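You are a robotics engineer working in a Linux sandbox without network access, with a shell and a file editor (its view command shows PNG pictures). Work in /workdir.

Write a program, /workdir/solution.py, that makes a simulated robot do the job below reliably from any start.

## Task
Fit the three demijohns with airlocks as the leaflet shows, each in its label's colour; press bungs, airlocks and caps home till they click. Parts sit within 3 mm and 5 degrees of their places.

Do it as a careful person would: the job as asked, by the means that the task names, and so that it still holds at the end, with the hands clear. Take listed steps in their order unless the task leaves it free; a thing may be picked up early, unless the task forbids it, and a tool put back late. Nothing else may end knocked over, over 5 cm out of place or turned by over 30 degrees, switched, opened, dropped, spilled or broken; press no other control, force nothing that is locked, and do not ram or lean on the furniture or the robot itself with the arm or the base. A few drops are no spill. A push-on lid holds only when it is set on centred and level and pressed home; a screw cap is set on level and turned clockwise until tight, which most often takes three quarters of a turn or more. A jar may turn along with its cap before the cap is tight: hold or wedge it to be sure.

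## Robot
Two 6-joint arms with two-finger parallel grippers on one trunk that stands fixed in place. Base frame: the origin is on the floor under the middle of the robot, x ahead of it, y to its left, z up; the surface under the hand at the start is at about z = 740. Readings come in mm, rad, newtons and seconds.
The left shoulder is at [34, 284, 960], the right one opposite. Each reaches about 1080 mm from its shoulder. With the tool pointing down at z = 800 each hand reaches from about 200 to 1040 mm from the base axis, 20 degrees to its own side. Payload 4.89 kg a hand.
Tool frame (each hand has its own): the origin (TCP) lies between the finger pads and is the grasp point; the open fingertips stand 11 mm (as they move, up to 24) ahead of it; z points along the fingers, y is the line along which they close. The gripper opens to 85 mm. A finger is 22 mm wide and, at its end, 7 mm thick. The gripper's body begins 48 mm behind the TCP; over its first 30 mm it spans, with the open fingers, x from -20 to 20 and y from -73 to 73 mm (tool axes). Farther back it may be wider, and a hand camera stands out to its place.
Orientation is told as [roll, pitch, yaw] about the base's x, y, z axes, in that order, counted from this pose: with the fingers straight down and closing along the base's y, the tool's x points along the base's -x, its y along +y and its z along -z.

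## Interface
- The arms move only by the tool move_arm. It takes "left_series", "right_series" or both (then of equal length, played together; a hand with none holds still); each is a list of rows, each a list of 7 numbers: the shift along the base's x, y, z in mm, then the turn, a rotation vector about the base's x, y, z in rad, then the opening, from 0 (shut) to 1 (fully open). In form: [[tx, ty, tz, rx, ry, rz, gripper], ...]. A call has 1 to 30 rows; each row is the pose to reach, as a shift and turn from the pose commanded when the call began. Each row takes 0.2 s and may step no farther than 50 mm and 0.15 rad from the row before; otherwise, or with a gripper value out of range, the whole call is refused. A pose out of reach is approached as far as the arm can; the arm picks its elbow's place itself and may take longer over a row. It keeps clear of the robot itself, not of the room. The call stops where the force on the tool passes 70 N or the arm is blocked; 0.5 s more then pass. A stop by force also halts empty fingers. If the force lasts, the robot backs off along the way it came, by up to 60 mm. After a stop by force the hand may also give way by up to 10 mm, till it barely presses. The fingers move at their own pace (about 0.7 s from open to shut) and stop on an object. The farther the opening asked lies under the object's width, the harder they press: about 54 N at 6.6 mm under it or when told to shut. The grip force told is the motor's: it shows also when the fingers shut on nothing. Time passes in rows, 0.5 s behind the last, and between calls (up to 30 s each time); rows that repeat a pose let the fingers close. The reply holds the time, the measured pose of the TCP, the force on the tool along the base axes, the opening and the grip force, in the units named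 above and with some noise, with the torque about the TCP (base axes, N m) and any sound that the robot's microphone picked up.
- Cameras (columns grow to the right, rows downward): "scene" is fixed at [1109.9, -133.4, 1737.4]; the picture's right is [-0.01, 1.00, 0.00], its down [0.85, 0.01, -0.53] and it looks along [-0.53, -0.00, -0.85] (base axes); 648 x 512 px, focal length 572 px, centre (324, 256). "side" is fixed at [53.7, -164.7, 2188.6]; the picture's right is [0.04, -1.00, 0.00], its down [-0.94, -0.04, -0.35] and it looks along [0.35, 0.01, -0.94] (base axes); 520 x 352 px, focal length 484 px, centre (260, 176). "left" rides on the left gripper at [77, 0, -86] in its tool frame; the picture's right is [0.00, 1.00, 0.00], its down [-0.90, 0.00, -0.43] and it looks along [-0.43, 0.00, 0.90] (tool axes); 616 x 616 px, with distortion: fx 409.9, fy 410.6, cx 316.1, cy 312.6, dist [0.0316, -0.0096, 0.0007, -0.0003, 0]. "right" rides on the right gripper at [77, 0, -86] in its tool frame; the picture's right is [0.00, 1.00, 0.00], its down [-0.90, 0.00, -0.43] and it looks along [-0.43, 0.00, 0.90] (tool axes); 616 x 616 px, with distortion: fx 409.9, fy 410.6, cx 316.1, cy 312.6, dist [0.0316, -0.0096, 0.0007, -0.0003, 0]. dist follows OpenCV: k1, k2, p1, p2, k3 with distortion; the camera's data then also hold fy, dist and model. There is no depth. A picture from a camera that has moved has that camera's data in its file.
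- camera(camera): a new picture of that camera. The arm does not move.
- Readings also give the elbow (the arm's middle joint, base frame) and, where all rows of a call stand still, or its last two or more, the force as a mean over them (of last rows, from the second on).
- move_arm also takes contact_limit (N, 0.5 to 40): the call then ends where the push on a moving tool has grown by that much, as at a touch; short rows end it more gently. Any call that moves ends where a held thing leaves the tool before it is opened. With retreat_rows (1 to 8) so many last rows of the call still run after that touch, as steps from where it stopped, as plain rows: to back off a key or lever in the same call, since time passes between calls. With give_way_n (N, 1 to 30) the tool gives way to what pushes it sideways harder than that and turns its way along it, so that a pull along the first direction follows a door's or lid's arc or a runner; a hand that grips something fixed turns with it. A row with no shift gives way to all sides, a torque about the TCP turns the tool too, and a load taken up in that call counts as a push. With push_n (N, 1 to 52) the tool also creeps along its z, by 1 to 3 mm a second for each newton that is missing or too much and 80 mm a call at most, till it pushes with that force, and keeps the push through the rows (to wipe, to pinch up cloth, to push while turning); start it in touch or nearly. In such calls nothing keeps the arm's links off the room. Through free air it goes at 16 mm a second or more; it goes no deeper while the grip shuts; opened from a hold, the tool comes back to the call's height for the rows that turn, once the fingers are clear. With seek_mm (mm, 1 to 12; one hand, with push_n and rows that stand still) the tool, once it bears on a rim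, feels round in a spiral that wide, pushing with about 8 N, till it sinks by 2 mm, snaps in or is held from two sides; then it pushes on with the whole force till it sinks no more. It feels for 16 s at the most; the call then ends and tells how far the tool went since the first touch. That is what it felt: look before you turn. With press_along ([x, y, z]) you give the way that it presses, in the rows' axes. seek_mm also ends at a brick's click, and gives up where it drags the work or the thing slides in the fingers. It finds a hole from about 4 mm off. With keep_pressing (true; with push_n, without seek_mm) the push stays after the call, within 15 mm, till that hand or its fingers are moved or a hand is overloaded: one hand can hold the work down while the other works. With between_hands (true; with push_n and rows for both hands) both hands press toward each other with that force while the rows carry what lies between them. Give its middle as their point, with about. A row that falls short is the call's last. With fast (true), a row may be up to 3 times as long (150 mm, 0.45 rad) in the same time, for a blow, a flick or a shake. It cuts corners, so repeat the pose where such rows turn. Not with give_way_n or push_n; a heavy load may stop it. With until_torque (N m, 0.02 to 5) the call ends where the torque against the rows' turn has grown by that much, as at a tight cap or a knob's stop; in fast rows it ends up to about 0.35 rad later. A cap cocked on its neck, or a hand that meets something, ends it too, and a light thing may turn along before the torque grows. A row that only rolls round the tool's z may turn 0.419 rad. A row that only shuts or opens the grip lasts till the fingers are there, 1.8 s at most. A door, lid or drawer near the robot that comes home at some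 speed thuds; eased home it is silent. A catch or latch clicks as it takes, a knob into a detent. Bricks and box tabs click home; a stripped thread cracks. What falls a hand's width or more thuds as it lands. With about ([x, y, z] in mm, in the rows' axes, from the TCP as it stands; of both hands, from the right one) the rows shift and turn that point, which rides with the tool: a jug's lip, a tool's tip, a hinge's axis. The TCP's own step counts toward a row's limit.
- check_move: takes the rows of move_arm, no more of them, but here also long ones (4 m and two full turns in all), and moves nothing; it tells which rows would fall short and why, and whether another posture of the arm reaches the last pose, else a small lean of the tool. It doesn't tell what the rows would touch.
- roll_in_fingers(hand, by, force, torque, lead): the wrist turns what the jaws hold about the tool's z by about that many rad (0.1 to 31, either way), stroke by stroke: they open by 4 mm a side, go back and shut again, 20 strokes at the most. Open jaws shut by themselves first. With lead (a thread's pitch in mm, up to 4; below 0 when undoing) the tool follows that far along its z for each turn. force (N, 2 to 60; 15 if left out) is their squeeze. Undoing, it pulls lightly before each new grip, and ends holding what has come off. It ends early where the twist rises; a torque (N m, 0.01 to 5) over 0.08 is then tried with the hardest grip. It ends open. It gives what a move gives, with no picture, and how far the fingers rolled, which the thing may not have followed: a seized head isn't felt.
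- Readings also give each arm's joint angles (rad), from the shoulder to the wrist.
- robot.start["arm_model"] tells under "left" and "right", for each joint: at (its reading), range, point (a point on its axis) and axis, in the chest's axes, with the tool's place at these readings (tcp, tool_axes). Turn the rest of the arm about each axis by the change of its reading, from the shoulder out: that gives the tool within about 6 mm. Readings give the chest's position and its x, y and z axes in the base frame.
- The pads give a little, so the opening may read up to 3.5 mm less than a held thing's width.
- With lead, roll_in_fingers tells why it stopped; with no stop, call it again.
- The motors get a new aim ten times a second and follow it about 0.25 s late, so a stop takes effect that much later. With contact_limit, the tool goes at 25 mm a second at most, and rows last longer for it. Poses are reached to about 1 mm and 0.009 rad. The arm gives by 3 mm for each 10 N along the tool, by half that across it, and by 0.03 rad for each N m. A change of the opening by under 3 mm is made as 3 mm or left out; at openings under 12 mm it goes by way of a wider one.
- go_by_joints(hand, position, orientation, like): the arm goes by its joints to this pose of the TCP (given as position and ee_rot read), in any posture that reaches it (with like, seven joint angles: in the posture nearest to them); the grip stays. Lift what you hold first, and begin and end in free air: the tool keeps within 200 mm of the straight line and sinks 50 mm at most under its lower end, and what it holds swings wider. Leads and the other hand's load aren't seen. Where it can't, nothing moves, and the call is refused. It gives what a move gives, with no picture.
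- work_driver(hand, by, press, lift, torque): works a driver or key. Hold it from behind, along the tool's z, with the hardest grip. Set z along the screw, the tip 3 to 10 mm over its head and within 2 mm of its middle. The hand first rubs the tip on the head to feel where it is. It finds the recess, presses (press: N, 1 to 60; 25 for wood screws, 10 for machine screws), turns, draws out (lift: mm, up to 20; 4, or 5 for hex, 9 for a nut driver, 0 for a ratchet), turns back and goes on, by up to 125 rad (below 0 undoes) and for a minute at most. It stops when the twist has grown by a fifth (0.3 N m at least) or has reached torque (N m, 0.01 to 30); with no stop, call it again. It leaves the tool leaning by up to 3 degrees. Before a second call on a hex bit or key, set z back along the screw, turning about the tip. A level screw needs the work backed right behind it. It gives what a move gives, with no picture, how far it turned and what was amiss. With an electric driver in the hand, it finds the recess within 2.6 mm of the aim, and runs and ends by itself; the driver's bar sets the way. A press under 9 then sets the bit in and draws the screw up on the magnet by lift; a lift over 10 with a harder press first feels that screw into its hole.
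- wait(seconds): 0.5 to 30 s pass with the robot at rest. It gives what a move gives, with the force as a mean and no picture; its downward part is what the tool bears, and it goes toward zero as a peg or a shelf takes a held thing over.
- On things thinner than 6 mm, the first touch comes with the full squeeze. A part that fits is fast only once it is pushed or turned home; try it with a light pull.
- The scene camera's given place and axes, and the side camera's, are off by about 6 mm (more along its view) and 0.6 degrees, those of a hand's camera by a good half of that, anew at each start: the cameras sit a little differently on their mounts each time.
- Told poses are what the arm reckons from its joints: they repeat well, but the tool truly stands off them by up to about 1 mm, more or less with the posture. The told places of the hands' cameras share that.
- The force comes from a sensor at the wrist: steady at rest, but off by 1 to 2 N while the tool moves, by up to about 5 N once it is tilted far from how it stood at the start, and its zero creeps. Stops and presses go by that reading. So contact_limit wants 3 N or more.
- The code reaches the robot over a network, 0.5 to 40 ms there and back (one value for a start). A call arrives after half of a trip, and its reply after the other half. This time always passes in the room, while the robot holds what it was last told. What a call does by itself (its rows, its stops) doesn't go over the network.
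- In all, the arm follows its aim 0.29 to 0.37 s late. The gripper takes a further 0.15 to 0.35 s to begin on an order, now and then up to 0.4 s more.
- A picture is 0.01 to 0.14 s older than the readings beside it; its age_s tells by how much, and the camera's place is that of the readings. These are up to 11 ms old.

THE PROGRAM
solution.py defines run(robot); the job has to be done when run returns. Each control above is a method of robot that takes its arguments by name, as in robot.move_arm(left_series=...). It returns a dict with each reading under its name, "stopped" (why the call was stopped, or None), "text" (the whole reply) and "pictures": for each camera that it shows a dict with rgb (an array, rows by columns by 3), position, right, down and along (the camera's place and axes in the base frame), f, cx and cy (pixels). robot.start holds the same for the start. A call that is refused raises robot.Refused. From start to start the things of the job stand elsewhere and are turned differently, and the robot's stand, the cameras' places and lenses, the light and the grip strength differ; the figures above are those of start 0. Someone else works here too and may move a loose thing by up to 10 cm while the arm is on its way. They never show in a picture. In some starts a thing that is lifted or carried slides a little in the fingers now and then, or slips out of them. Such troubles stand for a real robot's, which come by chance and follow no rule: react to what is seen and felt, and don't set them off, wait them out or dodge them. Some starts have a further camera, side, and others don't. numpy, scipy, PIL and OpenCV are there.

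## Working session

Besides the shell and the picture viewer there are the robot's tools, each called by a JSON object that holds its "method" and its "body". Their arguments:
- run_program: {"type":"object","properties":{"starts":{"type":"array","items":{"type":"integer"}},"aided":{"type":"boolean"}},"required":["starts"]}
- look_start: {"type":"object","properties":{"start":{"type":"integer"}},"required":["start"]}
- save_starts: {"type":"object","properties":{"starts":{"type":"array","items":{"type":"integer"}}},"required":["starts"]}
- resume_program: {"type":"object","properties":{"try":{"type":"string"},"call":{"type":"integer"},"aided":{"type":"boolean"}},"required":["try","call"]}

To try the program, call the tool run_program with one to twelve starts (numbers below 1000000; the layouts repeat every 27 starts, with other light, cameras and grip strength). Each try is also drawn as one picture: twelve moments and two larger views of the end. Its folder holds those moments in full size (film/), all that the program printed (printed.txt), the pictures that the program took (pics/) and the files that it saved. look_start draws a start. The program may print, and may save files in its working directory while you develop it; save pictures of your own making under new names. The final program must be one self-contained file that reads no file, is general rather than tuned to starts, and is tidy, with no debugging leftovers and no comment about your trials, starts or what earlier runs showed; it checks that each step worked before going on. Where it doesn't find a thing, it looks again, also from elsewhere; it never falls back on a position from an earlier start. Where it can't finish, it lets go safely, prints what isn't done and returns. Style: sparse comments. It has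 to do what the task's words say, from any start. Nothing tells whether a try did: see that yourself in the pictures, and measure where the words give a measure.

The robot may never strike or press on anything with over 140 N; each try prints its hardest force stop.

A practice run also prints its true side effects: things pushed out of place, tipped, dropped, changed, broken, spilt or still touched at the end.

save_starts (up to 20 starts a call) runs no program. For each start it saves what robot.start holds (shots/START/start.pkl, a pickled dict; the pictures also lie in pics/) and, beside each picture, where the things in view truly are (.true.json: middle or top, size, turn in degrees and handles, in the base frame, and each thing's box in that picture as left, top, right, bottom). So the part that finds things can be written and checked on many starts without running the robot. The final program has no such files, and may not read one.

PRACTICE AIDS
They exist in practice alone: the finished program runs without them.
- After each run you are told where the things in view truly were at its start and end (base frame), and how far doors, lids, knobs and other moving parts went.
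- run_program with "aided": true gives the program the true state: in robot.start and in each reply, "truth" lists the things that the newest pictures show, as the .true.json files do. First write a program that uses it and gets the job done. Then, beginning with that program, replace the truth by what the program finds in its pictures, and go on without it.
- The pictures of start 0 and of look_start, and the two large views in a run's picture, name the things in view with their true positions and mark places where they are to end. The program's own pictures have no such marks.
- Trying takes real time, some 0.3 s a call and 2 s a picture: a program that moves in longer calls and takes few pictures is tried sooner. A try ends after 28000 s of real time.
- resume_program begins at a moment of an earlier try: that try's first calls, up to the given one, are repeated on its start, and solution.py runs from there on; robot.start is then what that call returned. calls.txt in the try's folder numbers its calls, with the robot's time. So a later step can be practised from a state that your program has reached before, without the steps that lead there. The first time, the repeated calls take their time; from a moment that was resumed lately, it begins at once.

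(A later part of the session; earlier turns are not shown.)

View /workdir/tmp/ta.jpg

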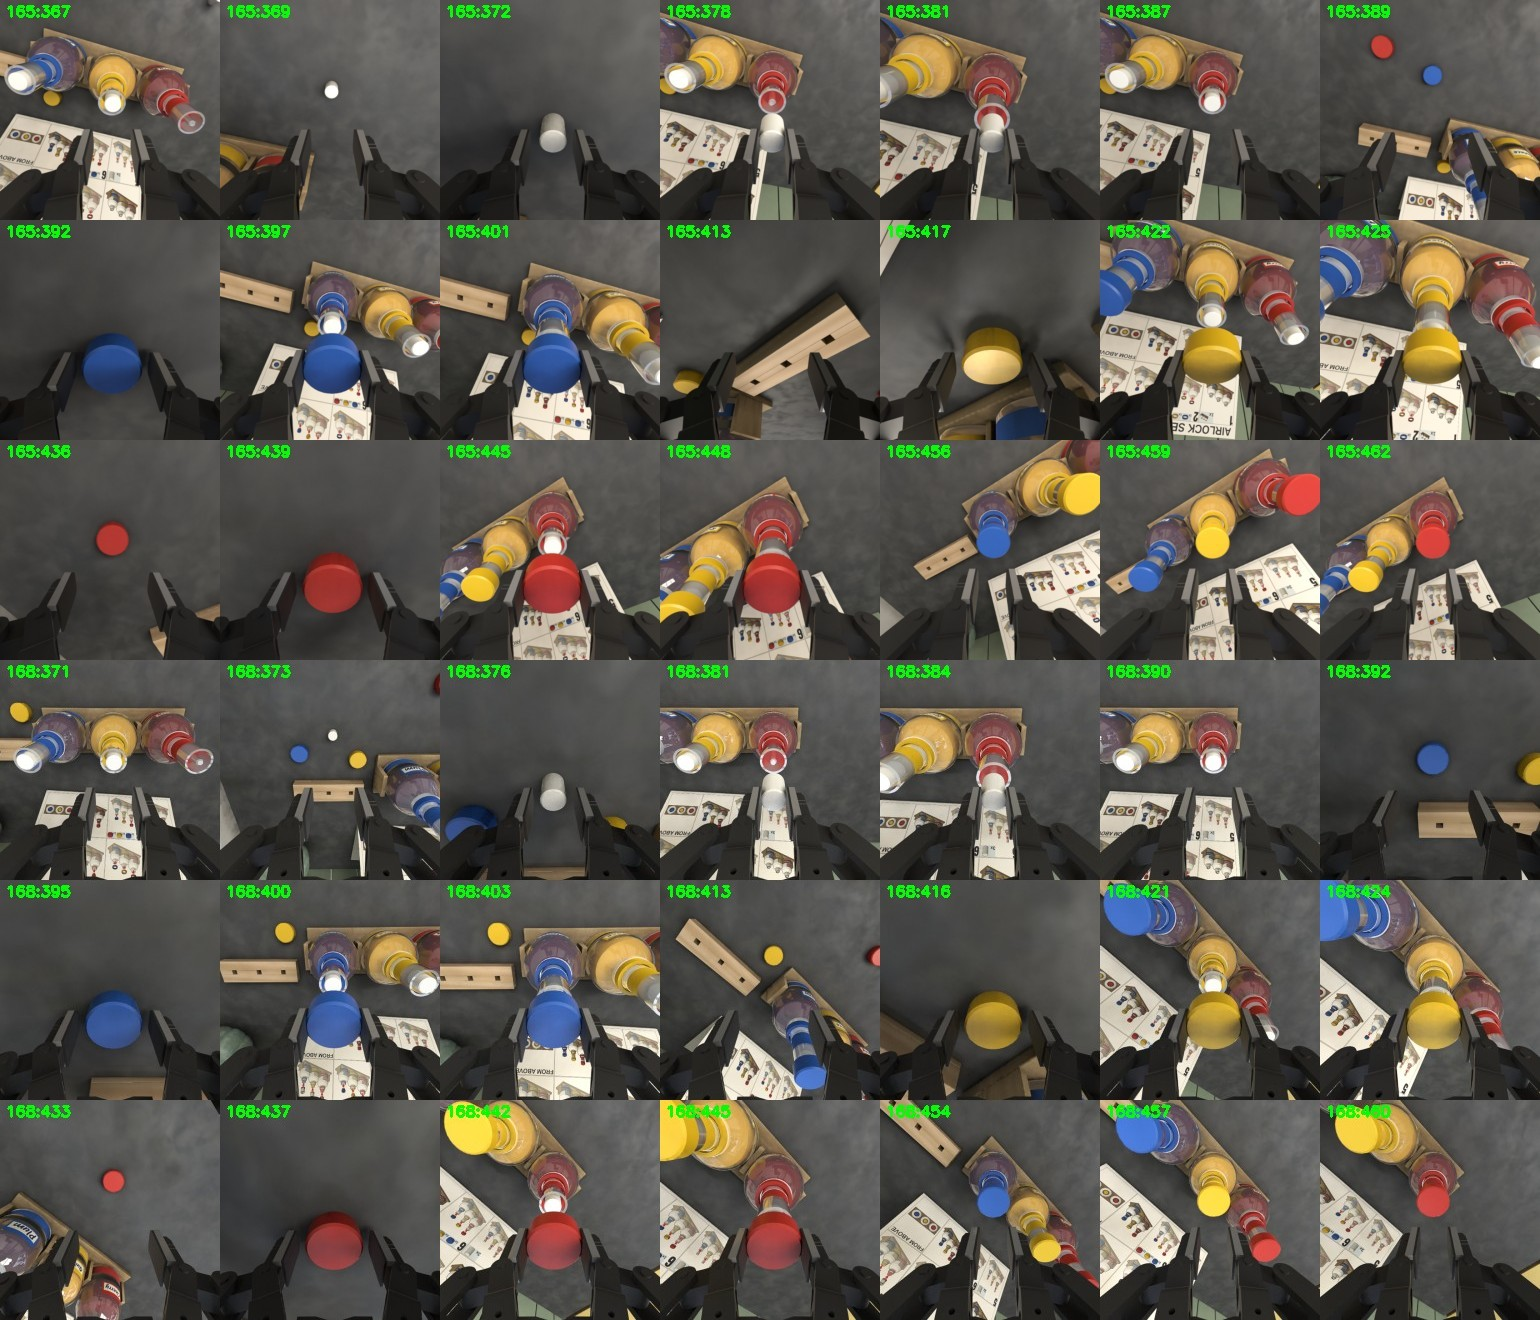

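View /workdir/tmp/tb.jpg

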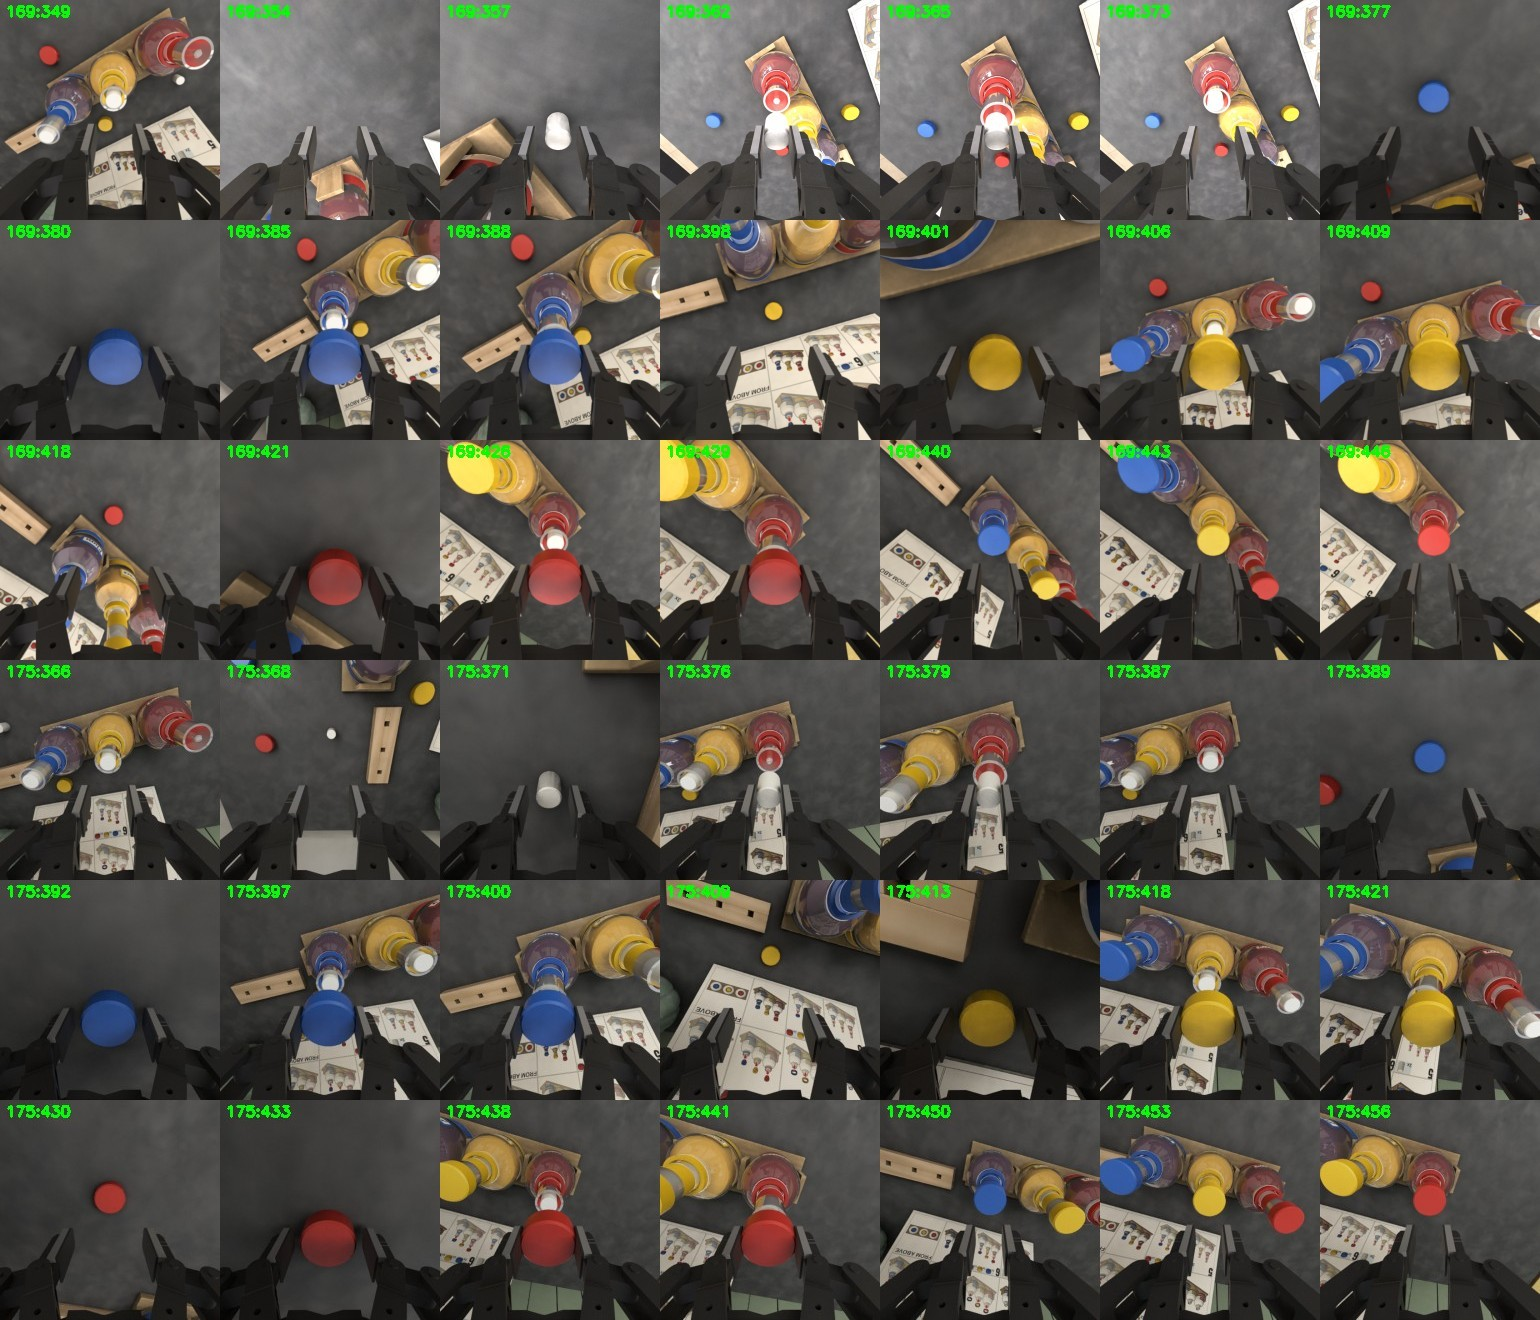

